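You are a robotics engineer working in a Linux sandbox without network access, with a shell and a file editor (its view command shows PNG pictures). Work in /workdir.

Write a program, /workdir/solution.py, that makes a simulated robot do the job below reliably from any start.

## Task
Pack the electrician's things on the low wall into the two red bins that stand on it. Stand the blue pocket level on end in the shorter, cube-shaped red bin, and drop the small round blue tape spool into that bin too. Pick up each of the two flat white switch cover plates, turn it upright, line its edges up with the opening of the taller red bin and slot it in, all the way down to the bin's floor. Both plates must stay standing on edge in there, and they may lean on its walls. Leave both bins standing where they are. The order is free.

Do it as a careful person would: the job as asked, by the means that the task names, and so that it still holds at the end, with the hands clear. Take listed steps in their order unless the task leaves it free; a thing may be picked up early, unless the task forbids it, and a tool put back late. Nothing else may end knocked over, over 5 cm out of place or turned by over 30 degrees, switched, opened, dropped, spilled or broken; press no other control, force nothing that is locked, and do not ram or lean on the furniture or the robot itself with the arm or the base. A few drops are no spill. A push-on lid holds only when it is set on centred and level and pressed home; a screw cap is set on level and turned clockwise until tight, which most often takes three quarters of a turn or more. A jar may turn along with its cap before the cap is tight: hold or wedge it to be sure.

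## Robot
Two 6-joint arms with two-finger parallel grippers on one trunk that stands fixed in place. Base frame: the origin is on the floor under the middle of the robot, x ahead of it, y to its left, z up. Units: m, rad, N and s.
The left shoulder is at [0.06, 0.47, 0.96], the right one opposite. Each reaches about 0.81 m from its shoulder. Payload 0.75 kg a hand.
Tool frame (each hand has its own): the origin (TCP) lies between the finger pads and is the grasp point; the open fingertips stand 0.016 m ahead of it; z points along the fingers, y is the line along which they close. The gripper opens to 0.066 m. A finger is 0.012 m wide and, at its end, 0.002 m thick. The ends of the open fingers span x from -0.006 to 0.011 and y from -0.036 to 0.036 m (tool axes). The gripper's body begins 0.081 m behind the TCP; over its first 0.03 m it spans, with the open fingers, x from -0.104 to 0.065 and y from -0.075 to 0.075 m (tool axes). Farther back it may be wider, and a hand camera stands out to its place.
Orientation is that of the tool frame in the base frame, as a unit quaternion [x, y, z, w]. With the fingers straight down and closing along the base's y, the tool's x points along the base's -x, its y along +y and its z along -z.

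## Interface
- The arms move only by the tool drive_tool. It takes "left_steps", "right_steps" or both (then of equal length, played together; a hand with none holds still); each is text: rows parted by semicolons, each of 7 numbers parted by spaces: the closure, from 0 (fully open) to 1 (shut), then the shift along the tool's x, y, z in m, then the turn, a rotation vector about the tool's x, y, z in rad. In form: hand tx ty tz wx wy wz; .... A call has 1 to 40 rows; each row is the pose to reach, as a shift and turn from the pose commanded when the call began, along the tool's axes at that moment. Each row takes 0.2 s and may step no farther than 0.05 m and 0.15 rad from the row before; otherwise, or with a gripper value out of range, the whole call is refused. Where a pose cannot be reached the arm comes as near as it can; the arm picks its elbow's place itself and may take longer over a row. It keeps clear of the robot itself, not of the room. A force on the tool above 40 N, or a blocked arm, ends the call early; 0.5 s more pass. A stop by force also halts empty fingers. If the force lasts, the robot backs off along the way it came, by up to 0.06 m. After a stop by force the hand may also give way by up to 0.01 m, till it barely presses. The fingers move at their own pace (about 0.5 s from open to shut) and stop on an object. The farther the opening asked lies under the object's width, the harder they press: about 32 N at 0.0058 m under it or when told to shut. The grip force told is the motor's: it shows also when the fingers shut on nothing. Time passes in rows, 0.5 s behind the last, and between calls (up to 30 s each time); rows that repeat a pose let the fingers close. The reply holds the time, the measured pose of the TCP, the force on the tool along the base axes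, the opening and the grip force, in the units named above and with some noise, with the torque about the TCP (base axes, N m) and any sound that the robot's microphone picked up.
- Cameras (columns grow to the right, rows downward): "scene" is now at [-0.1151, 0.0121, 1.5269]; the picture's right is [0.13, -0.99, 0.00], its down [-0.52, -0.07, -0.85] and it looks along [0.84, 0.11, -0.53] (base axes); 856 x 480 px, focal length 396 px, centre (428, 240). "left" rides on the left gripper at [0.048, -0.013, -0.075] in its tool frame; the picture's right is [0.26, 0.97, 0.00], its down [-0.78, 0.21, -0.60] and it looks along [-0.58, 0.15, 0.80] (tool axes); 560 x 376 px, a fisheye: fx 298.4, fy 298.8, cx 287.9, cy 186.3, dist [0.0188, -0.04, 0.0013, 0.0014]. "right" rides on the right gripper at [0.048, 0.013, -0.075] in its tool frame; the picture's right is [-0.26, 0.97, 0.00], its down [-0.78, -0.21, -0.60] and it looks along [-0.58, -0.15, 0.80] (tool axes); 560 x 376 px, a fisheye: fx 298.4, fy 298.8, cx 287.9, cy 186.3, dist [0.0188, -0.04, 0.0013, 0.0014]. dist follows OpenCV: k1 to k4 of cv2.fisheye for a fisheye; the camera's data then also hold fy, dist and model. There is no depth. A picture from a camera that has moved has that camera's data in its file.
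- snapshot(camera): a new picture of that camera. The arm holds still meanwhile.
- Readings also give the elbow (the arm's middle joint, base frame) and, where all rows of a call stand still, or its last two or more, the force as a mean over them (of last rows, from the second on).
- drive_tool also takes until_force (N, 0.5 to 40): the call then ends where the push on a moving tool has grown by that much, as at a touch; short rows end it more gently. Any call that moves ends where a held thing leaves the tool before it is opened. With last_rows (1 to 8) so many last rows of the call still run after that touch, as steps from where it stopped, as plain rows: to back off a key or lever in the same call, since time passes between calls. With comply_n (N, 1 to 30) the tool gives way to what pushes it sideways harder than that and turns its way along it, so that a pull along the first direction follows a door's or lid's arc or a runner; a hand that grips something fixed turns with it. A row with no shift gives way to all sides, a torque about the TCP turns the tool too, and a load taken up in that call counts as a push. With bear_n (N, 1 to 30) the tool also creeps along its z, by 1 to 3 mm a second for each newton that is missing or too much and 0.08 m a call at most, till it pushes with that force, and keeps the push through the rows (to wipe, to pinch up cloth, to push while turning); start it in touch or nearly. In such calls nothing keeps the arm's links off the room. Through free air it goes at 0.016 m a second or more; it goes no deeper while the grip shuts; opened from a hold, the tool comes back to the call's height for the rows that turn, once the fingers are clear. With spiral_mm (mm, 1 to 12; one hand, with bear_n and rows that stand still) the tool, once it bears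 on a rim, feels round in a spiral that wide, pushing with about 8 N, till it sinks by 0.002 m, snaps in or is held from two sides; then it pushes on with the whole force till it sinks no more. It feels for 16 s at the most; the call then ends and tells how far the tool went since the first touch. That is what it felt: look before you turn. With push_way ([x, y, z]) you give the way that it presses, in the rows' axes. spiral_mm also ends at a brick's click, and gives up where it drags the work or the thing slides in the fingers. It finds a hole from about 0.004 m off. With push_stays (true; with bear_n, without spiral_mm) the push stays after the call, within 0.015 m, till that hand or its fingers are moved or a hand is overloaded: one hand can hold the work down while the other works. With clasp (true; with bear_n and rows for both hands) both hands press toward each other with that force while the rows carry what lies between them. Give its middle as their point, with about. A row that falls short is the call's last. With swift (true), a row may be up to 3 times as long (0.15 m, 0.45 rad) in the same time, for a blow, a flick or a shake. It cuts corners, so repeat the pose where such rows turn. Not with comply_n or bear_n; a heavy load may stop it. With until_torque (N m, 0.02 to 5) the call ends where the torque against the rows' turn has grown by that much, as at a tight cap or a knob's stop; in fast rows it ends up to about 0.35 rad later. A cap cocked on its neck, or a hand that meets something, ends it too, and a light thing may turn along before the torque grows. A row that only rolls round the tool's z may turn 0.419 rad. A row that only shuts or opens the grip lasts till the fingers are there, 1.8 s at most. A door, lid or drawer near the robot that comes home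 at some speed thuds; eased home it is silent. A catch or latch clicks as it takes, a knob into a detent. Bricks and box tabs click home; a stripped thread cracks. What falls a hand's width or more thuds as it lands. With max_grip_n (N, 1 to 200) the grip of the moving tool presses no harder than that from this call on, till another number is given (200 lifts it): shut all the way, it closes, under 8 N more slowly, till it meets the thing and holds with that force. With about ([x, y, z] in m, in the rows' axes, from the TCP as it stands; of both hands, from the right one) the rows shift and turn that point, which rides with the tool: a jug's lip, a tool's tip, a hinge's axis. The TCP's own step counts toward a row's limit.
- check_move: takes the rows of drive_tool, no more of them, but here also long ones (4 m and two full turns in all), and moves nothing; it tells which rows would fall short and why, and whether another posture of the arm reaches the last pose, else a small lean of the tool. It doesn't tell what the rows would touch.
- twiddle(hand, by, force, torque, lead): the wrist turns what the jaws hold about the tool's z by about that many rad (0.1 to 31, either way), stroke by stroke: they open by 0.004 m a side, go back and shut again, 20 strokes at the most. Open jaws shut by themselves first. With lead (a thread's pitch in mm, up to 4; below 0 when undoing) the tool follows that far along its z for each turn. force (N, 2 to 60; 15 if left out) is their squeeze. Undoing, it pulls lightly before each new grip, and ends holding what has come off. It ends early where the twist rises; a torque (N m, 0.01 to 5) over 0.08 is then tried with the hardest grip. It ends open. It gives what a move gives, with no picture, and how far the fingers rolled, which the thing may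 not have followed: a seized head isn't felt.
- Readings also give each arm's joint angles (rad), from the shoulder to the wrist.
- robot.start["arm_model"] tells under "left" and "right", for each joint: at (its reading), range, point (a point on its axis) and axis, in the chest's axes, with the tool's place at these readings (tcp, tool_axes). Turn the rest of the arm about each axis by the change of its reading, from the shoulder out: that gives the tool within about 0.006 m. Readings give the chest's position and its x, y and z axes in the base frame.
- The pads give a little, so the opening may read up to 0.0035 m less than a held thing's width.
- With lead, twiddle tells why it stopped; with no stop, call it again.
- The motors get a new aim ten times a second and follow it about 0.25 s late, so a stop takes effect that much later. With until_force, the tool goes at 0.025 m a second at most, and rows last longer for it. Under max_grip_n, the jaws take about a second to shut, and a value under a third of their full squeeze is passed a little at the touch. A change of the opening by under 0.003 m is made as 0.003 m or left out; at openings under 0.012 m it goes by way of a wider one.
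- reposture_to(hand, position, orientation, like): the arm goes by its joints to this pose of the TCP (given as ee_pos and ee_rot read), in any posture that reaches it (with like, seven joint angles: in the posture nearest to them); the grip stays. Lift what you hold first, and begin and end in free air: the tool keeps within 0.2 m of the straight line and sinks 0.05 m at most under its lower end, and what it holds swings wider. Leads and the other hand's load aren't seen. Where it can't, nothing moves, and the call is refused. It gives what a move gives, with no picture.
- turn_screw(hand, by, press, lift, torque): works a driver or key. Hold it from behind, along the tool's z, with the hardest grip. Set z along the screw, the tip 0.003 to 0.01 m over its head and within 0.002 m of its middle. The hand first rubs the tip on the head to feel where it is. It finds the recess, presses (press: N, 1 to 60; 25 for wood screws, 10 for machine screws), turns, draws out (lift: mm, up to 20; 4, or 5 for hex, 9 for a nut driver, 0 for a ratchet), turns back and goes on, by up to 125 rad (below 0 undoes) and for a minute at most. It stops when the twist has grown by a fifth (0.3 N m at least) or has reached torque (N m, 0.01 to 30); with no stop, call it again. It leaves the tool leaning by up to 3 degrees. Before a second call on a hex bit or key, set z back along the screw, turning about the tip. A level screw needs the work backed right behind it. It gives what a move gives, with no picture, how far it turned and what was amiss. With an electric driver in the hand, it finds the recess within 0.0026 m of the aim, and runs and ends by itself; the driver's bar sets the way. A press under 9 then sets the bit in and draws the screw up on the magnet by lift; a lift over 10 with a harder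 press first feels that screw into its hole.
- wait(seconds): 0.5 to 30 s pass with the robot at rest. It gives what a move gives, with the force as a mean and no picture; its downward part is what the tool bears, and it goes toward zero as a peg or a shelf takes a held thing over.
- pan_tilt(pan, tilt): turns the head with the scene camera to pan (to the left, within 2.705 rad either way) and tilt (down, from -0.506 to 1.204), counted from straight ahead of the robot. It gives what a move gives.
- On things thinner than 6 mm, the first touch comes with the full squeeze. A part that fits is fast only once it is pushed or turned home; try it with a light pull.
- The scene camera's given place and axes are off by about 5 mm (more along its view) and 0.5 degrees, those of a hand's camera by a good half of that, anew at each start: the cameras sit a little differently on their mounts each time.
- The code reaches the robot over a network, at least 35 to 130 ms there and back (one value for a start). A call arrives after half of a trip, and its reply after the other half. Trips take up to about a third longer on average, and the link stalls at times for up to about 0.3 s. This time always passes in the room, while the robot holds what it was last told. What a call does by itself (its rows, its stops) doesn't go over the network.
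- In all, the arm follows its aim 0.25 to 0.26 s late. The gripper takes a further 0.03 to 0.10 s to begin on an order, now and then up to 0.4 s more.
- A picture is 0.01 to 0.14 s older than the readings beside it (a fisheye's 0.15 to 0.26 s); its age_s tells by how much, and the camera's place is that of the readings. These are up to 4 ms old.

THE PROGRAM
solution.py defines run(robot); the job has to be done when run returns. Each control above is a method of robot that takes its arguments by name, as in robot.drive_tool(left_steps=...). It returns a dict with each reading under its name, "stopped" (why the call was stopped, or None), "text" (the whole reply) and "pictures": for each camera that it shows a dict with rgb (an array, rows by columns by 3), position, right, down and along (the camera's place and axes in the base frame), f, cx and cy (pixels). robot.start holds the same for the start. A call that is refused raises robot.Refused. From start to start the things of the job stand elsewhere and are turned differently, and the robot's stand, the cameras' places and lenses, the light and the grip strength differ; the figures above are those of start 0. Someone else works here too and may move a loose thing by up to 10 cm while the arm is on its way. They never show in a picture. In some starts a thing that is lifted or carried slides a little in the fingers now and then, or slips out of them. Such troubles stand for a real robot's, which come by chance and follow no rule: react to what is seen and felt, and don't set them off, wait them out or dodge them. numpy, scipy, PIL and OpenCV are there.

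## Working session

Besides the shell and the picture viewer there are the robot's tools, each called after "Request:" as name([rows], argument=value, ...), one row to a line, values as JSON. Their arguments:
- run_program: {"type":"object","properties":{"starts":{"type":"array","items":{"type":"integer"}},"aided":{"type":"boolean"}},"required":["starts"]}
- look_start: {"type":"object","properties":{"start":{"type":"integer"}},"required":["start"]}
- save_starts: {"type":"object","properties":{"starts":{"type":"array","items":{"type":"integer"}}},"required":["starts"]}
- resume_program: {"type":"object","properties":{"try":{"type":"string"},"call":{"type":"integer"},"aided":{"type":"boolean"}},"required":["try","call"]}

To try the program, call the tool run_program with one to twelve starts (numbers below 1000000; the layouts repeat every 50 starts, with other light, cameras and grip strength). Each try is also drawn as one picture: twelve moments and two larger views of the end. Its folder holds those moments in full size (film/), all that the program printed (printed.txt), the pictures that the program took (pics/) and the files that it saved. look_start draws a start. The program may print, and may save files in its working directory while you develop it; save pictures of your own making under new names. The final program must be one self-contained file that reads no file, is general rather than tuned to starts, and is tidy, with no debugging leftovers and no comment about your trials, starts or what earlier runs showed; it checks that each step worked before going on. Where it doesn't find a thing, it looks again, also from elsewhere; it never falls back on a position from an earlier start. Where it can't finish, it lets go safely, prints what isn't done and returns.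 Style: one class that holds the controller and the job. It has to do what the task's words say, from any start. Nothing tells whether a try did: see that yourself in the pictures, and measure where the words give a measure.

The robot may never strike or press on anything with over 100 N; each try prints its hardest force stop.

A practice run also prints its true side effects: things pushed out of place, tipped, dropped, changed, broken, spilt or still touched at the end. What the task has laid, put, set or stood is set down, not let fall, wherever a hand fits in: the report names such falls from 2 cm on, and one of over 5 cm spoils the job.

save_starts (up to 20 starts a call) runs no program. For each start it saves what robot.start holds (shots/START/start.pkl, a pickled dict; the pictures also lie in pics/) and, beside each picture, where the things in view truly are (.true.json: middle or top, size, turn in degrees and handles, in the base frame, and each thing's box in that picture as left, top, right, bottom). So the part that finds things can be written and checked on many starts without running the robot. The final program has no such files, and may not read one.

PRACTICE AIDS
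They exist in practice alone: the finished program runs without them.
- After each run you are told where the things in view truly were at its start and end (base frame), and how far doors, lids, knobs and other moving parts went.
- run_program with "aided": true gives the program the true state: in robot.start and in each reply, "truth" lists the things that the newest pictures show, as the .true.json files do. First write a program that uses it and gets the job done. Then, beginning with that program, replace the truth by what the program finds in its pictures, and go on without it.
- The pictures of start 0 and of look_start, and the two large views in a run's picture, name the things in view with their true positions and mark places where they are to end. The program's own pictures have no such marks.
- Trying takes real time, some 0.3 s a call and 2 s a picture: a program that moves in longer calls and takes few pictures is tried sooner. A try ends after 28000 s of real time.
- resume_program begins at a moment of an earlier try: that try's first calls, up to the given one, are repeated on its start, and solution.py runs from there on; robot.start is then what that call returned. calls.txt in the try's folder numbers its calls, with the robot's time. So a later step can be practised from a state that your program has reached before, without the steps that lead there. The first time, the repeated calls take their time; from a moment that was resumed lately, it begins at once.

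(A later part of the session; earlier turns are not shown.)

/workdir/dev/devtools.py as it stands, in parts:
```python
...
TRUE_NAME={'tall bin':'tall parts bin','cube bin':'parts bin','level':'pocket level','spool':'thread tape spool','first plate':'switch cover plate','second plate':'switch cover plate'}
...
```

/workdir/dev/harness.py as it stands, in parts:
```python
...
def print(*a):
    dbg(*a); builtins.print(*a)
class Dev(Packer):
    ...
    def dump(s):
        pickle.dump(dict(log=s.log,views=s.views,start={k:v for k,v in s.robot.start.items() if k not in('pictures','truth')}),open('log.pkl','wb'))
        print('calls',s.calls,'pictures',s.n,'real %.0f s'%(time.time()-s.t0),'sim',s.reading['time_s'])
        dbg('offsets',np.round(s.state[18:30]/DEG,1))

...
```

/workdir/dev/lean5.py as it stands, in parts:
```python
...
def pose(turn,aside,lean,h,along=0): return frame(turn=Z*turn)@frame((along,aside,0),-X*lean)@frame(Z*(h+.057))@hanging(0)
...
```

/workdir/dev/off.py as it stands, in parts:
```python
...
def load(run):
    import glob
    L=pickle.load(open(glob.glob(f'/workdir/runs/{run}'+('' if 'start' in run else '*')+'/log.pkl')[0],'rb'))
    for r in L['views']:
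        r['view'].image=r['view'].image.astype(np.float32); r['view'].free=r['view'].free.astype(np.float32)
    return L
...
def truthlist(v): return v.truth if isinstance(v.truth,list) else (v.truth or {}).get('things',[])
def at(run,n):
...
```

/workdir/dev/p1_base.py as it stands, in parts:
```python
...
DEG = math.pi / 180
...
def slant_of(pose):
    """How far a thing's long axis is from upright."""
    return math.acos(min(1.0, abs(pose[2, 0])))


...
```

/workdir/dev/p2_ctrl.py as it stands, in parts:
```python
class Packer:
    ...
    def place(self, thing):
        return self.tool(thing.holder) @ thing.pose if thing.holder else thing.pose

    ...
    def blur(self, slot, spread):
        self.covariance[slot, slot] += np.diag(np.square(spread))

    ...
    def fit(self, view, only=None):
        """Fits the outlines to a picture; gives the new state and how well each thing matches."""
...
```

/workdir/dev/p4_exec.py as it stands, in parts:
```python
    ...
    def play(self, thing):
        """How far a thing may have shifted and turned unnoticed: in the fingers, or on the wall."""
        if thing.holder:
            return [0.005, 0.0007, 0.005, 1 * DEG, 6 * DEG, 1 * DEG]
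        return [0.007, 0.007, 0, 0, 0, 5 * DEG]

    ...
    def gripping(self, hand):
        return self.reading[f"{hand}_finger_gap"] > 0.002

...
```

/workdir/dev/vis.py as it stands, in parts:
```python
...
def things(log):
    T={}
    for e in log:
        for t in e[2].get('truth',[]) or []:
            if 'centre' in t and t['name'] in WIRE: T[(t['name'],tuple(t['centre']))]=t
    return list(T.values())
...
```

```bash
cd /workdir/dev; sed -n 321,625p p4_exec.py; cat p5_run.py
```

```text
        x, y = self.held(hand).lay_at[:2, 3]
        self.lay_down(hand, costs((0.022, 0.03, 0.042, 0.056, 0.07), 0.05, x - self.wall.pose[0, 3]),
                      costs(y + np.array([0, -0.015, 0.015, -0.04, 0.04, -0.08, 0.08]), 0.05, y))

    # ------------------------------------------------------------ the level and the spool

    def pack_level(self):
        hand, level, cube = "left", self.level, self.cube
        self.take_turn(hand)
        if not level.packed:
            self.calibrate(hand, level, cube)
            if not level.holder:
                if level.touched:
                    self.find_side(hand)
                self.pick(hand, level, lambda: self.plan_level(hand))
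                if hoist := self.plan_hoist(hand):
                    self.follow(hand, hoist.poses, 0.1)
            if not self.plan_standing(hand, level.pose):
                self.put_back(hand)
                raise Setback("the level can't be stood in the cube bin as it is held")
            plan = self.arrive(hand, lambda: self.plan_standing(hand, level.pose), cube, level, second_look=True)
            self.put_in(hand, plan, (2, 3), feel=0.016)
            self.arms[hand].way_out = [self.stand_off(hand, self.tool(hand), -0.06 * self.tool(hand)[:3, 2])]
            self.back_out(hand)
        self.find_standing(self.peer(hand, cube).view)

    def find_side(self, hand):
        """Finds out which of its sides the level lies on, once it has been handled."""
        level, found = self.level, []
        x, y, heading = *level.pose[:2, 3], heading_of(level.pose[:3, 0])
        self.travel(hand, self.viewpoint(hand, level.pose[:3, 3], 5, 0.2))
        view = self.take(hand)
        for level.model in MODELS["level"], MODELS["level on its side"]:
            lying = frame((x, y, WALL_TOP + level.model.size[2] / 2), Z * heading)
            found.append((self.try_pose(view, level, lying, self.play(level)), level.model))
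        best, level.model = max(found, key=lambda pair: pair[0].score)
        self.put(level, best.pose, self.play(level))
        self.absorb(view)

    def find_standing(self, view):
        """Makes sure that the level is in the cube bin, and finds out how it stands there."""
        level, cube, spread = self.level, self.cube, [0.003, 0.003, 0.001] + [3 * DEG] * 3
        stood, length = cube.pose @ level.inside, level.model.size[0]
        if self.choose(view, level, [stood], spread).match < 0.5:
            foot = np.array([*carried(stood, X * length / 2)[:2], WALL_TOP + BIN_FLOOR])
            guesses = [stood]
            for heading, roll in itertools.product(np.arange(0, 360, 20) * DEG, (0, math.pi / 2)):
                way, spot = cube.pose[:3, :2].T @ spin(Z, heading)[:3, 0], carried(inverse(cube.pose), foot)[:2]
                reach = np.min((cube.model.size[:2] / 2 - 0.016 - spot * np.sign(way)) / (np.abs(way) + 1e-6))
                guesses.append(frame(foot, Z * heading) @ spin(Y, math.atan2(reach, cube.model.size[2]))
                               @ frame(Z * length / 2) @ hanging(roll))
            if self.choose(view, level, guesses, spread).match < 0.4:
                level.packed, level.done, level.pose = False, False, None
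                raise Setback("the level isn't seen in the cube bin")
        level.inside = inverse(cube.pose) @ level.pose

    def relay_spool(self):
        """The right hand moves the spool to where the left one reaches it."""
        hand, spool = "right", self.spool
        self.take_turn(hand)
        self.calibrate(hand, *[thing for thing in (self.tall, spool) if thing.pose is not None and not thing.holder])
        if not spool.holder:
            self.pick(hand, spool, lambda: self.plan_spool(hand, spool.pose))
        self.lay_down(hand, costs((0.04, 0.055), 0.05, 0.055), costs(np.arange(-0.04, 0.13, 0.02), 0.01, 0.06),
                      for_other=True)

    def pack_spool(self):
        hand, spool, cube = "left", self.spool, self.cube
        if spool.holder == "right" or not (spool.holder or spool.packed or self.plan_spool(hand, spool.pose)):
            self.relay_spool()
        self.take_turn(hand)
        if not spool.packed:
            self.calibrate(hand, cube)
            if not spool.holder:
                self.pick(hand, spool, lambda: self.plan_spool(hand, spool.pose))
                if carry := self.plan_carry(hand):
                    self.travel(hand, carry.q)
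            self.put_in(hand, self.arrive(hand, lambda: self.plan_drop(hand), cube, spool), (2,))
            spool.pose = None
            self.back_out(hand)
        inside = self.peer(hand, cube)
        if self.level.packed:
            self.find_standing(inside.view)
            level = placed(self.level.model.body, self.level.pose)
            inside.not_red &= np.isinf(first_hit(level, inside.eye, inside.rays, 0.004))
        if inside.not_red.mean() < 0.012:
            spool.packed = False
            raise Setback("the spool isn't seen in the cube bin")

    # ------------------------------------------------------------ the plates

    def stroke(self, hand, plate, hold, press):
        """Slides a plate under two fingertips, one stroke of the way to where it can be pinched.

        The fingertips aim lower than the plate's face by press. Gives the angle by which the plate fell short.
        """
        plan = self.arrive(hand, lambda: self.plan_sliding(hand, plate, hold), plate)
        self.arms[hand].way_out = plan.poses[:1]
        self.follow(hand, [frame(Z * 0.008) @ plate.pose @ plan.hold])
        self.confirm(hand, plate)
        self.follow(hand, [frame(-Z * press) @ plate.pose @ plan.hold], 0.025)
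        self.confirm(hand, plate)
        start, grip = plate.pose, inverse(plate.pose) @ self.tool(hand)
        grip = frame((*grip[:2, 3], plan.hold[2, 3] - press)) @ frame(turn=turn_of(grip))
        self.arms[hand].way_out = [self.stand_off(hand, plan.finish @ grip, Z * (0.04 + press))]
        self.follow(hand, [between(start, plan.finish, share) @ grip for share in np.linspace(0, 1, 6)[1:]], 0.05)
        self.back_out(hand)
        view = self.take(hand)
        guesses = [frame(plan.finish[:3, 3], turn_of(between(start, plan.finish, share)))
                   for share in (1, 0.8, 0.55, 0.3)]
        if self.choose(view, plate, guesses + [start], self.play(plate)).worst < 0.5:
            plate.missed = hand
            raise Setback(f"the {plate.name} didn't slide as planned")
        self.absorb(view)
        return apart(plate.pose, plan.finish)[1]

    def fetch_plate(self, hand, plate):
        """Slides a plate's end out over the wall's edge and pinches it there."""
        slotting = self.plan_slotting(hand, plate, self.holds)
        if not slotting:
            raise Setback(f"no way found to slot the {plate.name} in")
        plate.hold, press = slotting.hold, 0.006
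        for _ in range(10):
            if self.plan_pickup(hand, plate, plate.pose, plate.hold):
                return self.pick(hand, plate, lambda: self.plan_pickup(hand, plate, plate.pose, plate.hold, 0.002))
            if self.stroke(hand, plate, plate.hold, press) > 12 * DEG:
                press = min(0.01, press + 0.002)
        raise Setback(f"the {plate.name} doesn't get to the wall's edge")

    def turn_upright(self, hand, plate):
        """Turns a plate upright well beside its bin. If it has shifted in the fingers, the head finds out how."""
        slotting = self.plan_slotting(hand, plate, [(0, inverse(plate.pose))])
        if not slotting:
            self.holds = [(cost + 0.003 * (hold is plate.hold), hold) for cost, hold in self.holds]
            self.put_back(hand)
            raise Setback(f"the {plate.name} can't be slotted in as it is held")
        self.travel(hand, self.beside_bin(hand, slotting, costs(range(-60, 106, 15), 0.00002, 15)))
        view = self.take(hand)
        self.blur(plate.slot, np.multiply(self.play(plate), 0.2))
        if not self.gripping(hand) or self.fit(view).report[plate.name].worst > 0.6:
            self.bear_out(view, [plate])
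            return
        guesses = [spin(Y, angle * DEG) @ frame(Z * out) @ plate.pose
                   for angle in range(-96, 97, 16) for out in (0, 0.01)]
        for heading in (55, 80, 30):
            headings = costs((heading - 12, heading, heading + 12), 0.0003, heading)
            self.travel(hand, self.beside_bin(hand, slotting, headings))
            view, before = self.take("scene"), plate.pose
            seen = self.choose(view, plate, guesses, self.play(plate))
            if seen.worst < 0.7 or seen.shown < 14:
                plate.pose = before
                continue
            self.absorb(view)
            if seen.shown > 18:
                return

    def pack_plate(self, plate):
        hand, tall = "right", self.tall
        self.take_turn(hand)
        if not plate.packed:
            self.calibrate(hand, tall, plate)
            if not plate.holder:
                self.fetch_plate(hand, plate)
            self.turn_upright(hand, plate)
            plan = self.arrive(hand, lambda: self.plan_slotting(hand, plate, [(0, inverse(plate.pose))]), tall, plate,
                               second_look=True)
            self.put_in(hand, plan, (2, 4))
            plate.stand = plan.stand
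            above = self.stand_off(hand, self.tool(hand), Z * 0.055)
            self.arms[hand].way_out = [above, self.stand_off(hand, above, Z * 0.01 - 0.04 * self.toward(hand, above))]
            self.back_out(hand)
        self.find_slotted(self.peer(hand, tall), plate)

    def find_slotted(self, inside, plate):
        """Makes sure that a plate is in the tall bin, and finds out how it has come to rest.

        Its likely poses are drawn and compared with what the picture shows beyond the plate before it.
        """
        tall, half, (turn, aside) = self.tall, plate.model.size / 2, plate.stand
        earlier = [other.inside for other in self.plates if other.packed and other is not plate]
        walls = first_hit(placed(tall.model.body, tall.pose), inside.eye, inside.rays)
        top = abs(spin(Z, turn)[:2, 1] @ tall.model.size[:2]) / 2 - BIN_WALL - 1.3 * half[2]

        def detail(picture):
            picture = picture.reshape(inside.free.shape)
            return ((cv2.GaussianBlur(picture, None, 0.8) - cv2.GaussianBlur(picture, None, 4)) * inside.free).ravel()

        def drawn(poses):
            """How plates would look: fading downward, with a dark slot, and with a light or a dark top edge."""
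            pictures, nearest = np.zeros((2, len(walls))), walls
            for pose in poses:
                hit = first_hit(placed(plate.model.body, tall.pose @ pose), inside.eye, inside.rays)
                spots = carried(inverse(tall.pose @ pose), inside.eye + np.minimum(hit, 1)[:, None] * inside.rays)
                slot = np.all(np.abs(spots[:, :2]) < (0.008, 0.004), axis=1)
                shades = 1 - np.outer((0, 0.7), spots[:, 0] < 0.0001 - half[0])
                pictures = np.where(hit < nearest, (0.62 - 7 * spots[:, 0] - 1.3 * slot) * shades, pictures)
                nearest = np.minimum(nearest, hit)
            return np.array([detail(picture) for picture in pictures])

        def resting(foot, side, skew, layer):
            tilt = abs(side) * math.asin((side * (top - 2.1 * half[2] * layer) - foot) / (2 * half[0]))
            return self.slotted(turn + skew * DEG, foot, lean=tilt)

        known = drawn(earlier)
        explain = np.linalg.pinv(known)

        def novel(details):
            return unit(details - details @ explain @ known)

        seen = novel(detail(np.sqrt(inside.rgb[..., 1])))
        ways = costs((-3, 0, 3), 0.002), costs(range(len(earlier) + 1), 0)
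        outcomes = choices(costs(aside + np.linspace(-0.015, 0.015, 13), 3, aside), costs((-1, 0, 1), 0.04), *ways)
        for side in (-1, 1):
            outcomes += choices({side * (0.004 - top): 0.03, side * (0.009 - top): 0.03}, {side: 0}, *ways)
        poses = [(cost, resting(*choice)) for cost, choice in outcomes]
        score, best = max(((np.max(novel(drawn([*earlier, pose])) @ seen) - cost, pose) for cost, pose in poses
                           if all(apart(pose, other)[0] > 0.004 for other in earlier)), key=lambda pair: pair[0])
        if score < 0.11 or inside.not_red.mean() < 0.02:
            plate.packed, plate.pose = False, None
            raise Setback(f"the {plate.name} isn't seen in the tall bin")
        self.stow(plate, best)

    # ------------------------------------------------------------ the job

    def prepare(self):
        for hand in HANDS:
            self.swing(hand, self.parking(hand))
            self.sight_fingers(hand)
        self.survey()

    def recover(self):
        """Gets the hands out of tight places and finds out where the things are."""
        self.order("wait", seconds=1.0)
        for hand in HANDS:
            load = self.held(hand)
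            if load and not self.gripping(hand):
                load.pose = load.holder = None
            if self.held(hand) and not self.arms[hand].way_out and self.place(load)[2, 3] < WALL_TOP + 0.22:
                self.arms[hand].way_out = [self.stand_off(hand, self.tool(hand), Z * 0.02)]
            self.back_out(hand)
            if not self.held(hand):
                if self.arms[hand].gap == 0:
                    self.set_gap(hand, FULL_GAP)
                self.park(hand)
        self.survey()
        if any(self.held(hand) and self.bin_for(self.held(hand)).pose is None for hand in HANDS):
            self.clear_hands()
            self.survey()

    def persist(self, step, tries):
        """Tries a step till it works, looking at everything afresh after each setback."""
        for _ in range(tries):
            try:
                if self.upset and self.wall.pose is not None:
                    self.recover()
                self.upset = False
                step()
                return
            except (Setback, self.robot.Refused) as setback:
                print(f"Setback: {setback}")
                self.upset = True

    def pack(self, thing):
        if thing is self.spool and thing.touched and thing.pose is None:
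            thing.packed = True  # It may have fallen into its bin, which is looked into next.
        for needed in (self.bin_for(thing), thing):
            if needed.pose is None and not needed.packed:
                raise Setback(f"the {needed.name} isn't found")
        if thing is self.level:
            self.pack_level()
        elif thing is self.spool:
            self.pack_spool()
        else:
            self.pack_plate(thing)
        thing.done = True

    def empty_hands(self):
        for hand in HANDS:
            if self.held(hand):
                self.put_back(hand)

    def clear_hands(self):
        self.empty_hands()
        for hand in HANDS:
            self.park(hand)

    def work(self):
        """The level goes in before the spool, which would lie in its way; of the plates, the one nearer to the bin."""
        self.persist(self.prepare, 3)
        for last_round in (False, True):
            plates = sorted(self.plates, key=lambda plate: math.inf if plate.pose is None else -plate.pose[1, 3])
            for thing in (self.level, self.spool, *plates):
                if not thing.done and (thing is not self.spool or self.level.done or last_round):
                    self.persist(partial(self.pack, thing), 5)
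                    self.persist(self.empty_hands, 3)
        self.persist(self.clear_hands, 3)
        for thing in (self.level, self.spool, *self.plates):
            if not (thing.done and thing.packed):
                print(f"Not done: the {thing.name} isn't packed.")
            elif thing is not self.spool and slant_of(thing.pose) > 30 * DEG:
                print(f"The {thing.name} is in its bin, but seems to lean by over 30 degrees.")


def run(robot):
    Packer(robot).work()
```

```bash
cd /workdir/dev; cat off.py; cat t55.py; cat sum.sh; ls ../runs/063_start163; N=8 ./sum.sh ../runs/063_start163
```

```text
import pickle,sys,json,copy
exec(open('/workdir/dev/p1_base.py').read()+open('/workdir/dev/p2_ctrl.py').read()+open('/workdir/dev/p3_job.py').read()+open('/workdir/dev/p4_exec.py').read()+open('/workdir/dev/devtools.py').read())
np.set_printoptions(precision=2,suppress=True,linewidth=200)
class Fake:
    Refused=Exception
    def __init__(s,st): s.start=st
def load(run):
    import glob
    L=pickle.load(open(glob.glob(f'/workdir/runs/{run}'+('' if 'start' in run else '*')+'/log.pkl')[0],'rb'))
    for r in L['views']:
        r['view'].image=r['view'].image.astype(np.float32); r['view'].free=r['view'].free.astype(np.float32)
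    return L
def restore(L,r):
    P=Packer(Fake(L['start'])); P.reading=r['reading']; P.state=r['state'].copy(); P.covariance=r['cov'].copy()
    for k,(p,h) in r['things'].items(): P.things[k].pose=p; P.things[k].holder=h
    return P
def truthlist(v): return v.truth if isinstance(v.truth,list) else (v.truth or {}).get('things',[])
def at(run,n):
    L=run if isinstance(run,dict) else load(run); r=[r for r in L['views'] if r['n']==n][0]; P=restore(L,r); v=r['view']; P.angles=v.joints
    for k,x in r.get('extra',{}).items(): P.things[k].packed=x['packed']; P.things[k].inside=x['inside']; P.things[k].stand=x['stand']
    for h in HANDS: P.arms[h].goal=v.joints[h]
    first=[q for q in L['views'] if q['n']>3][0]
    ys=[placed(P.things[k].model.body,p).points[:,1] for k,(p,h) in first['things'].items() if p is not None and k!='wall' and not h]
    P.span=(min(y.min() for y in ys),max(y.max() for y in ys))
    P.fence_off()
    return P,v
exec(open('off.py').read())
import glob
run=sys.argv[1]; L=load(run); ims=[]
for n in map(int,sys.argv[2].split(',')):
    P,v=at(L,n); r=P.fit(v); im=overlay(P,v,r.report,1.3)
    t=[t for t in P.things.values() if t.holder]
    if v.camera=='scene' and t:
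        cam=P.poses_in(v,P.state)[0]; c=project(v.lens,cam,P.place(t[0])[None,:3,3])[0]
        raw=np.clip(v.image*1.25,0,255).astype(np.uint8)[...,::-1].copy(); x0,y0=int(c[0])-70,int(c[1])-55
        im=cv2.resize(raw[max(0,y0):y0+94,x0:x0+140],None,fx=4,fy=4,interpolation=cv2.INTER_CUBIC)
        for u in _PX.get(t[0].name,[]): cv2.circle(im,tuple(int(a) for a in (u+.5-[x0,max(0,y0)])*4),1,(0,255,0),-1)
    im=cv2.resize(im,(560,376)); cv2.putText(im,str(n),(5,20),0,.7,(0,255,255),2); ims.append(im)
    if t:
        T=t[0].pose; tr=[k for k in truthlist(v) if k['name']==TRUE_NAME[t[0].name] and 'centre' in k]
        tr=min(tr,key=lambda k:np.linalg.norm(k['centre']-P.place(t[0])[:3,3])) if tr else None
        print(n,v.camera,'est in hand',T[:3,3]*1e3,'true centre in hand',tr and carried(inverse(P.tool(t[0].holder)),np.array(tr['centre']))*1e3,{k:(round(q.match,2),round(q.worst,2),q.shown) for k,q in r.report.items() if k==t[0].name})
while len(ims)%3: ims.append(ims[0]*0)
cv2.imwrite('/tmp/a.png',np.vstack([np.hstack(ims[i:i+3]) for i in range(0,len(ims),3)]))
#!/bin/bash
# slotting outcomes of runs
for d in "$@"; do echo "== $(basename $d)"; grep -E "TRUTH.*switch|SLOTTED|Setback|SHOWN|DISTRUST|RECONS|STOP|REFUSED|Trace|Error" $d/debug.txt | sed "s/'switch c', //g; s/('tall par'/(bin/; s/  */ /g" | uniq | head -${N:-14} | cut -c1-${W:-150}; done
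calls.txt
debug.txt
film
film.png
log.pkl
pics
printed.txt
solution.py
v03_scene.jpg
v04_left.jpg
v05_left.jpg
v06_left.jpg
v07_left.jpg
v08_left.jpg
v09_left.jpg
v10_left.jpg
v11_scene.jpg
v12_left.jpg
v13_left.jpg
v14_left.jpg
v15_left.jpg
v16_left.jpg
v17_left.jpg
v18_left.jpg
v19_left.jpg
v20_left.jpg
v21_left.jpg
v22_right.jpg
v23_right.jpg
v24_right.jpg
v25_right.jpg
v26_right.jpg
v27_right.jpg
v28_right.jpg
v29_right.jpg
v30_right.jpg
v31_right.jpg
v32_right.jpg
v33_right.jpg
v34_right.jpg
v35_right.jpg
v36_right.jpg
v37_right.jpg
v38_right.jpg
v39_right.jpg
v40_right.jpg
v41_scene.jpg
v42_scene.jpg
v43_scene.jpg
v44_scene.jpg
v45_right.jpg
v46_right.jpg
v47_scene.jpg
v48_right.jpg
v49_right.jpg
v50_right.jpg
v51_right.jpg
v52_right.jpg
v53_right.jpg
v54_right.jpg
v55_right.jpg
v56_right.jpg
v57_right.jpg
v58_right.jpg
v59_right.jpg
v60_right.jpg
v61_right.jpg
v62_right.jpg
v63_right.jpg
v64_right.jpg
v65_right.jpg
v66_right.jpg
v67_right.jpg
v68_scene.jpg
v69_scene.jpg
v70_scene.jpg
v71_scene.jpg
v73_scene.jpg
v74_right.jpg
v75_scene.jpg
v77_scene.jpg
v79_scene.jpg
v80_right.jpg
v81_scene.jpg
v82_right.jpg
v83_right.jpg
v84_right.jpg
== 063_start163
 TRUTH v50 [((0.576, -0.172, 0.933), -110.0), (bin, (0.575, -0.171, 0.939), 158.0)]
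 SLOTTED second plate planned [180. -3.] est [ 0. 0. -6.] lean 0 true [-1. 1. -6.]
 RECONSIDER v61 first plate 0.78/0.42/115 True moved 2 mm 0°
 RECONSIDER v65 first plate 0.78/0.14/113 True moved 3 mm 0°
 SHOWN v73 0.95/0.94/34
 RECONSIDER v76 tall bin 0.00/0.00/13 False moved 0 mm 0°
Setback: the tall bin isn't where it was
 SHOWN v79 0.98/0.98/32
```

```bash
cd /workdir/dev; cat > /tmp/q.py <<'E'
exec(open('off.py').read())
L=load('063_start163')
for r in L['views']:
    v=r['view']; t=[k for k in truthlist(v) if k['name'].startswith('tall')]
    if r['n']>=44:
        est=r['things']['tall bin'][0]
        print(r['n'],v.camera,r['reading'].get('time_s'),[(np.round(k.get('centre',k.get('top')),4).tolist(),k.get('turn_deg',k.get('turn'))) for k in t], None if est is None else est[:3,3].round(4))
E
python3 /tmp/q.py; grep -n "" ../runs/063_start163/debug.txt | sed -n '/v68/,$p' | cut -c1-200 | head -90
```

```text
44 scene 247.3 [([0.575, -0.171, 0.876], None), ([0.575, -0.171, 0.939], None)] [ 0.58 -0.17  0.94]
45 right 258.1 [([0.575, -0.171, 0.876], None), ([0.575, -0.171, 0.939], None)] [ 0.58 -0.17  0.94]
46 right 265.3 [([0.575, -0.171, 0.876], None), ([0.575, -0.171, 0.939], None)] [ 0.58 -0.17  0.94]
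47 scene 266.7 [([0.575, -0.171, 0.876], None), ([0.575, -0.171, 0.939], None)] [ 0.58 -0.17  0.94]
48 right 271.2 [([0.575, -0.171, 0.876], None), ([0.575, -0.171, 0.939], None)] [ 0.58 -0.17  0.94]
49 right 276.3 [([0.575, -0.171, 0.876], None), ([0.575, -0.171, 0.939], None)] [ 0.58 -0.17  0.94]
50 right 289.3 [([0.575, -0.171, 0.876], None), ([0.575, -0.171, 0.939], None)] [ 0.58 -0.17  0.94]
51 right 300.4 [([0.575, -0.171, 0.876], None), ([0.575, -0.171, 0.939], None)] [ 0.58 -0.17  0.94]
52 right 303.4 [([0.575, -0.171, 0.876], None), ([0.575, -0.171, 0.939], None)] [ 0.58 -0.17  0.94]
53 right 306.4 [([0.575, -0.171, 0.876], None), ([0.575, -0.171, 0.939], None)] [ 0.58 -0.17  0.94]
54 right 312.7 [([0.575, -0.171, 0.876], None), ([0.575, -0.171, 0.939], None)] [ 0.58 -0.17  0.94]
55 right 315.9 [([0.575, -0.171, 0.876], None), ([0.575, -0.171, 0.939], None)] [ 0.58 -0.17  0.94]
56 right 319.0 [([0.575, -0.171, 0.876], None), ([0.575, -0.171, 0.939], None)] [ 0.58 -0.17  0.94]
57 right 322.2 [([0.575, -0.171, 0.876], None), ([0.575, -0.171, 0.939], None)] [ 0.58 -0.17  0.94]
58 right 329.5 [([0.575, -0.171, 0.876], None), ([0.575, -0.171, 0.939], None)] [ 0.58 -0.17  0.94]
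59 right 332.5 [([0.575, -0.171, 0.876], None), ([0.575, -0.171, 0.939], None)] [ 0.58 -0.17  0.94]
60 right 335.4 [([0.575, -0.171, 0.876], None), ([0.575, -0.171, 0.939], None)] [ 0.58 -0.17  0.94]
61 right 338.6 [([0.575, -0.171, 0.876], None), ([0.575, -0.171, 0.939], None)] [ 0.58 -0.17  0.94]
62 right 345.6 [([0.575, -0.171, 0.876], None), ([0.575, -0.171, 0.939], None)] [ 0.58 -0.17  0.94]
63 right 348.2 [([0.575, -0.171, 0.876], None), ([0.575, -0.171, 0.939], None)] [ 0.58 -0.17  0.94]
64 right 351.2 [([0.575, -0.171, 0.876], None), ([0.575, -0.171, 0.939], None)] [ 0.58 -0.17  0.94]
65 right 354.5 [([0.575, -0.171, 0.876], None), ([0.575, -0.171, 0.939], None)] [ 0.58 -0.17  0.94]
66 right 361.2 [([0.575, -0.171, 0.876], None), ([0.575, -0.171, 0.939], None)] [ 0.58 -0.17  0.94]
67 right 377.3 [([0.575, -0.171, 0.876], None), ([0.575, -0.171, 0.939], None)] [ 0.58 -0.17  0.94]
68 scene 378.7 [([0.575, -0.171, 0.876], None), ([0.575, -0.171, 0.939], None)] [ 0.58 -0.17  0.94]
69 scene 382.5 [([0.575, -0.171, 0.876], None), ([0.575, -0.171, 0.939], None)] [ 0.58 -0.17  0.94]
70 scene 385.6 [([0.575, -0.171, 0.876], None), ([0.575, -0.171, 0.939], None)] [ 0.58 -0.17  0.94]
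71 scene 390.5 [([0.575, -0.171, 0.876], None), ([0.575, -0.171, 0.939], None)] [ 0.58 -0.17  0.94]
72 right 403.4 [([0.575, -0.171, 0.876], None), ([0.575, -0.171, 0.939], None)] [ 0.58 -0.17  0.94]
73 scene 410.9 [([0.575, -0.171, 0.876], None), ([0.575, -0.171, 0.939], None)] [ 0.58 -0.17  0.94]
74 right 423.4 [([0.575, -0.171, 0.876], None), ([0.575, -0.171, 0.939], None)] [ 0.58 -0.17  0.94]
75 scene 424.8 [([0.575, -0.171, 0.876], None), ([0.575, -0.171, 0.939], None)] [ 0.58 -0.17  0.94]
76 right 431.2 [([0.548, -0.155, 0.876], None), ([0.548, -0.155, 0.939], None)] [ 0.58 -0.17  0.94]
77 scene 438.3 [([0.548, -0.155, 0.876], None), ([0.548, -0.155, 0.939], None)] [ 0.58 -0.17  0.94]
78 right 446.2 [([0.548, -0.155, 0.876], None), ([0.548, -0.155, 0.939], None)] [ 0.55 -0.16  0.94]
79 scene 453.9 [([0.548, -0.155, 0.876], None), ([0.548, -0.155, 0.939], None)] [ 0.55 -0.16  0.94]
80 right 465.2 [([0.548, -0.155, 0.876], None), ([0.548, -0.155, 0.939], None)] [ 0.55 -0.16  0.94]
81 scene 466.7 [([0.548, -0.155, 0.876], None), ([0.548, -0.155, 0.939], None)] [ 0.55 -0.16  0.94]
82 right 471.1 [([0.548, -0.155, 0.876], None), ([0.548, -0.155, 0.939], None)] [ 0.55 -0.16  0.94]
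83 right 475.6 [([0.548, -0.155, 0.876], None), ([0.548, -0.155, 0.939], None)] [ 0.55 -0.16  0.94]
84 right 488.6 [([0.548, -0.155, 0.876], None), ([0.548, -0.155, 0.939], None)] [ 0.55 -0.16  0.94]
121: v68 c288 scene sur 0 wall 0.99/36; tall 0.88/67 (5,-1,0,1°); cube 0.96/53 (5,3,1,-0°); leve 0.87/29 (7,4,-0,54°); firs 0.66/32 (6,-4,-0,-0°);
122: v69 c291 scene sur 0 wall 0.98/37; tall 0.85/68 (5,-1,0,1°); cube 0.96/53 (6,3,1,-0°); leve 0.89/29 (7,4,-0,56°); firs 0.90/27 (5,-4,-0,0°);
123: v70 c294 scene sur 0 wall 0.99/37; tall 0.88/68 (5,-1,0,1°); cube 0.96/53 (6,3,1,-0°); leve 0.89/29 (8,4,-0,58°); firs 0.95/21 (5,-4,-0,0°);
124:   c295 gap 0.000 -> 0.0046
125: v71 c298 scene sur 0 wall 0.99/36; tall 0.88/68 (5,-1,0,1°); cube 0.96/53 (6,3,1,-0°); leve 0.90/29 (8,4,-0,59°); firs 0.98/24 (5,-3,0,-0°);
126:   ROUTE [(542, -433, 911), (546, -433, 934), (550, -428, 944), (554, -417, 951), (558, -405, 957), (562, -393, 963), (566, -382, 968), (570, -382, 972), (574, -382, 977)]
127:   ROUTE [(574, -382, 977), (574, -382, 977), (574, -382, 977), (574, -382, 976), (574, -382, 976)]
128:   SHOWN v73 0.95/0.94/34
129: v73 c315 scene sur 0 wall 0.98/44; tall 0.85/68 (5,-1,0,1°); cube 0.95/53 (6,3,1,-0°); leve 0.90/29 (8,4,-0,61°); firs 0.94/34 (4,-2,1,2°);
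130:  PLAN tall bin 0.4s ('cl 0.0051', array([ 0.74,  0.47,  0.89, -0.7 ,  1.26, -1.85]), array([180.,  12.]), 'drop 21', 'hold 41')
131:   ROUTE [(575, -377, 971), (574, -341, 1060), (574, -305, 1093), (574, -269, 1112), (573, -234, 1120), (573, -198, 1117), (573, -162, 1085)]
132: v74 c324 right sur 0 firs 0.00/12 (12,-4,6,-12°);
133: v75 c326 scene sur 0 wall 0.99/38; tall 0.89/52 (5,-1,0,1°); cube 0.95/53 (6,3,1,-0°); leve 0.93/28 (8,4,-0,62°);
134:   RECONSIDER v76 tall bin 0.00/0.00/13 False moved 0 mm 0°
135:Setback: the tall bin isn't where it was
136: v77 c338 scene sur 0 wall 0.99/34; tall 0.91/52 (5,-1,1,0°); cube 0.96/53 (6,3,1,-0°); leve 0.93/28 (8,4,-0,63°);
137:   ROUTE [(573, -162, 1085), (573, -180, 1115), (574, -273, 1108), (574, -366, 1075), (574, -366, 977)]
138:   ROUTE [(574, -366, 977), (574, -366, 977), (574, -366, 977), (574, -366, 977), (574, -366, 977)]
139:   SHOWN v79 0.98/0.98/32
140: v79 c351 scene sur 0 wall 0.98/41; tall 0.91/70 (5,-1,1,1°); cube 0.97/53 (6,3,1,-0°); leve 0.80/28 (6,2,-0,33°); firs 0.98/32 (4,-3,2,-3°);
141:  PLAN tall bin 0.4s ('cl 0.0066', array([ 0.8 ,  0.54,  0.83, -0.79,  1.25, -2.06]), array([180.,  12.]), 'drop 26', 'hold 56')
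142:   ROUTE [(565, -378, 978), (563, -330, 1069), (561, -282, 1100), (559, -234, 1114), (558, -185, 1113), (556, -137, 1078)]
143: v80 c359 right sur 0 
144: v81 c361 scene sur 0 wall 0.99/32; tall 0.91/44 (5,-1,1,1°); cube 0.97/53 (5,3,1,-0°); leve 0.82/28 (6,2,-0,33°);
145: v82 c365 right sur 0 
146: v83 c369 right sur 0 
147:   release right at [ 0.5659 -0.1441  1.0182] err [-1.7  2.6  1.5] 0.6° F [2.9, 4.5, 5.4] gap 0.0044
148:   c372 gap 0.013 -> 0.0134
149:   c375 gap 0.066 -> 0.0660
150: v84 c378 right sur 1 tall 0.95/143 (5,-2,1,0°); cube 0.77/39 (5,3,1,-0°);
151:   TRUTH v84 [('switch c', (0.55, -0.156, 0.933), -19.0), ('switch c', (0.548, -0.141, 0.933), 88.0), ('tall par', (0.548, -0.155, 0.939), 170.0)]
152:   SLOTTED first plate planned [180.  12.] est [ -0. -14.  -6.] lean 0 true [-2.  1. -6.] [  2. -14.  -6.]
153:calls 381 pictures 84 real 519 s sim 493.6
154:offsets [-1.   0.5 -0.6  1.8  0.1 -3.1  0.3  0.3 -0.5 -1.4 -0.8 -3. ]
```

```bash
cd /workdir/dev; python3 t55.py 063_start163 74,75,76,77,80,81,82,83,84; grep -n -E "^(32[0-9]|33[0-9])" ../runs/063_start163/calls.txt | cut -c1-260
```

```text
74 right est in hand [-45.43  -0.81  34.85] true centre in hand [-58.1    0.65  29.2 ] {'first plate': (np.float64(0.0), np.float64(0.0), 12)}
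75 scene est in hand [-45.43  -0.81  34.85] true centre in hand [-58.24   0.95  29.26] {'first plate': (0.0, 0.0, 0)}
76 right est in hand [-45.43  -0.81  34.85] true centre in hand [-61.    -0.53  17.78] {'first plate': (np.float64(0.0), np.float64(0.0), 10)}
77 scene est in hand [-45.43  -0.81  34.85] true centre in hand [-61.32   0.5   17.64] {'first plate': (0.0, 0.0, 0)}
80 right est in hand [-54.85  -1.14  21.91] true centre in hand [-64.91  -0.32  19.23] {'first plate': (0.0, 0.0, 0)}
81 scene est in hand [-54.85  -1.14  21.91] true centre in hand [-65.36  -0.03  19.26] {'first plate': (0.0, 0.0, 0)}
82 right est in hand [-54.85  -1.14  21.9 ] true centre in hand [-64.31  -0.14  19.72] {'first plate': (0.0, 0.0, 0)}
83 right est in hand [-54.85  -1.14  21.9 ] true centre in hand [-64.72   0.15  19.41] {'first plate': (0.0, 0.0, 0)}
320:320 419.6 s reposture_to
321:321 420.9 s reposture_to
322:322 422.2 s reposture_to
323:323 423.4 s wait
324:324 423.5 s snapshot
325:325 424.8 s wait
326:326 424.9 s snapshot
327:327 426.4 s drive_tool
328:328 428.0 s drive_tool
329:329 429.1 s drive_tool
330:330 430.1 s drive_tool
331:331 431.2 s wait
332:332 431.3 s snapshot
333:333 433.2 s wait
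334:334 434.8 s drive_tool
335:335 436.1 s drive_tool
336:336 437.2 s pan_tilt
337:337 438.3 s wait
338:338 438.4 s snapshot
339:339 441.8 s reposture_to
```

View /tmp/a.png

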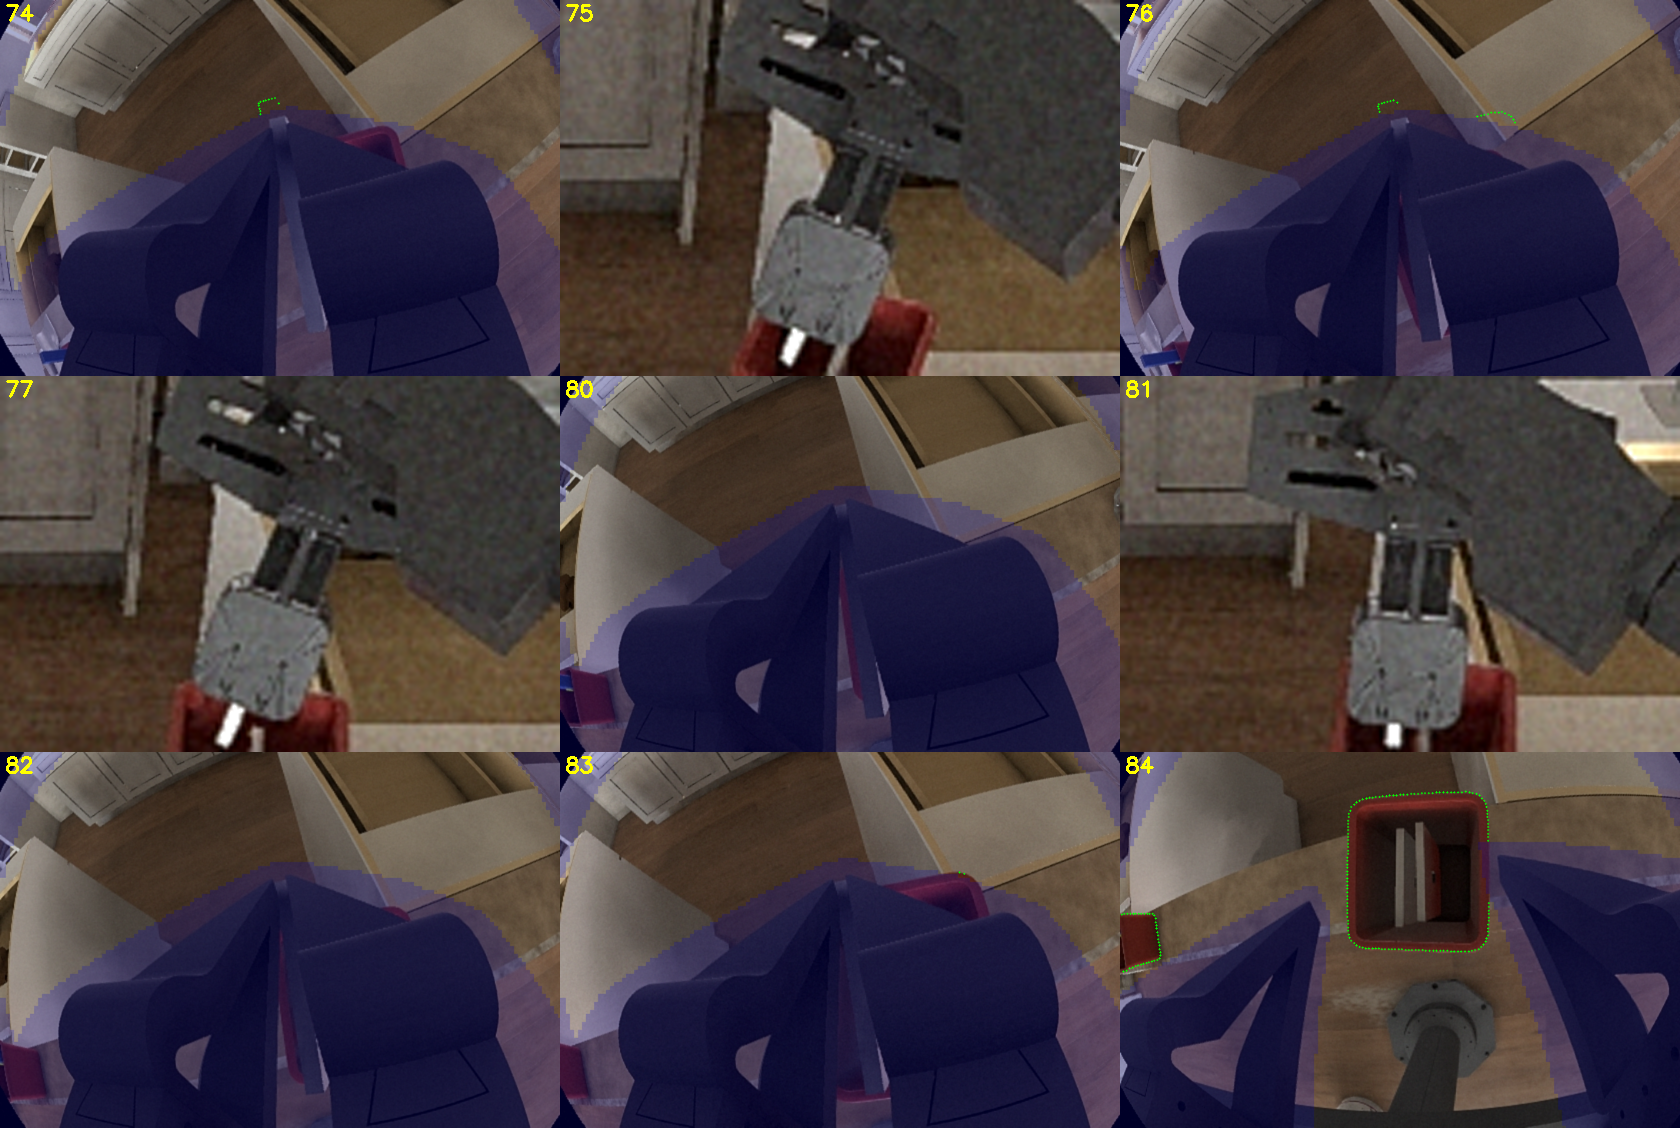

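```bash
cd /workdir/dev; cat > t95.py <<'E'
exec(open('off.py').read())
import glob,os
out=[]
for d in sorted(glob.glob('/workdir/runs/0[3-6]*_start*')):
    if not os.path.exists(d+'/log.pkl') or int(os.path.basename(d)[:3])<int(sys.argv[1]): continue
    try: L=load(os.path.basename(d))
    except Exception as e: print(d,e); continue
    for r in L['views']:
        v=r['view']
        if v.camera!='right': continue
        h=[k for k,(p,hh) in r['things'].items() if hh=='right' and 'plate' in k]
        if not h: continue
        try: P,v=at(L,r['n'])
        except Exception as e: continue
        t=P.things[h[0]]
        if not P.gripping('right'): continue
        pl=P.place(t)
        if slant_of(pl)>45*DEG: continue
        P.blur(t.slot,np.multiply(P.play(t),0.2))
        q=P.fit(v).report[t.name]
        tr=[k for k in truthlist(v) if k['name']==TRUE_NAME[t.name] and 'centre' in k]
        tb=[k for k in truthlist(v) if k['name'].startswith('tall') and 'centre' in k and k['centre'][2]>0.9]
        if not tr or not tb or P.tall.pose is None: continue
        tr=min(tr,key=lambda k:np.linalg.norm(k['centre']-pl[:3,3]))
        e=pl[:3,3]-tr['centre']-(P.tall.pose[:3,3]-tb[0]['centre'])
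        out.append((os.path.basename(d),r['n'],q.shown,round(float(q.match),2),round(float(q.worst),2),(e*1e3).round(0),round(pl[2,3],3),round(float(np.linalg.norm(pl[:2,3]-P.tall.pose[:2,3])),3)))
pickle.dump(out,open('/tmp/plates_held.pkl','wb'))
print(len(out))
E
ls -d ../runs/*/log.pkl | wc -l; ls -d ../runs/*/log.pkl | cut -d/ -f3 | cut -c1-3 | uniq -c | tr '\n' ' '; timeout 560 python3 t95.py 30
```

```text
201
      1 004       2 005       1 006       1 007       2 008       1 009       1 010       1 011       1 012       4 014       6 015       2 020      10 021       8 022      12 023       8 025       8 026      10 027      10 028      10 033       6 034      12 035      12 036      12 037       2 039      10 040       8 041       3 042      10 043      10 044       2 046       8 047       1 059       6 063 752
```

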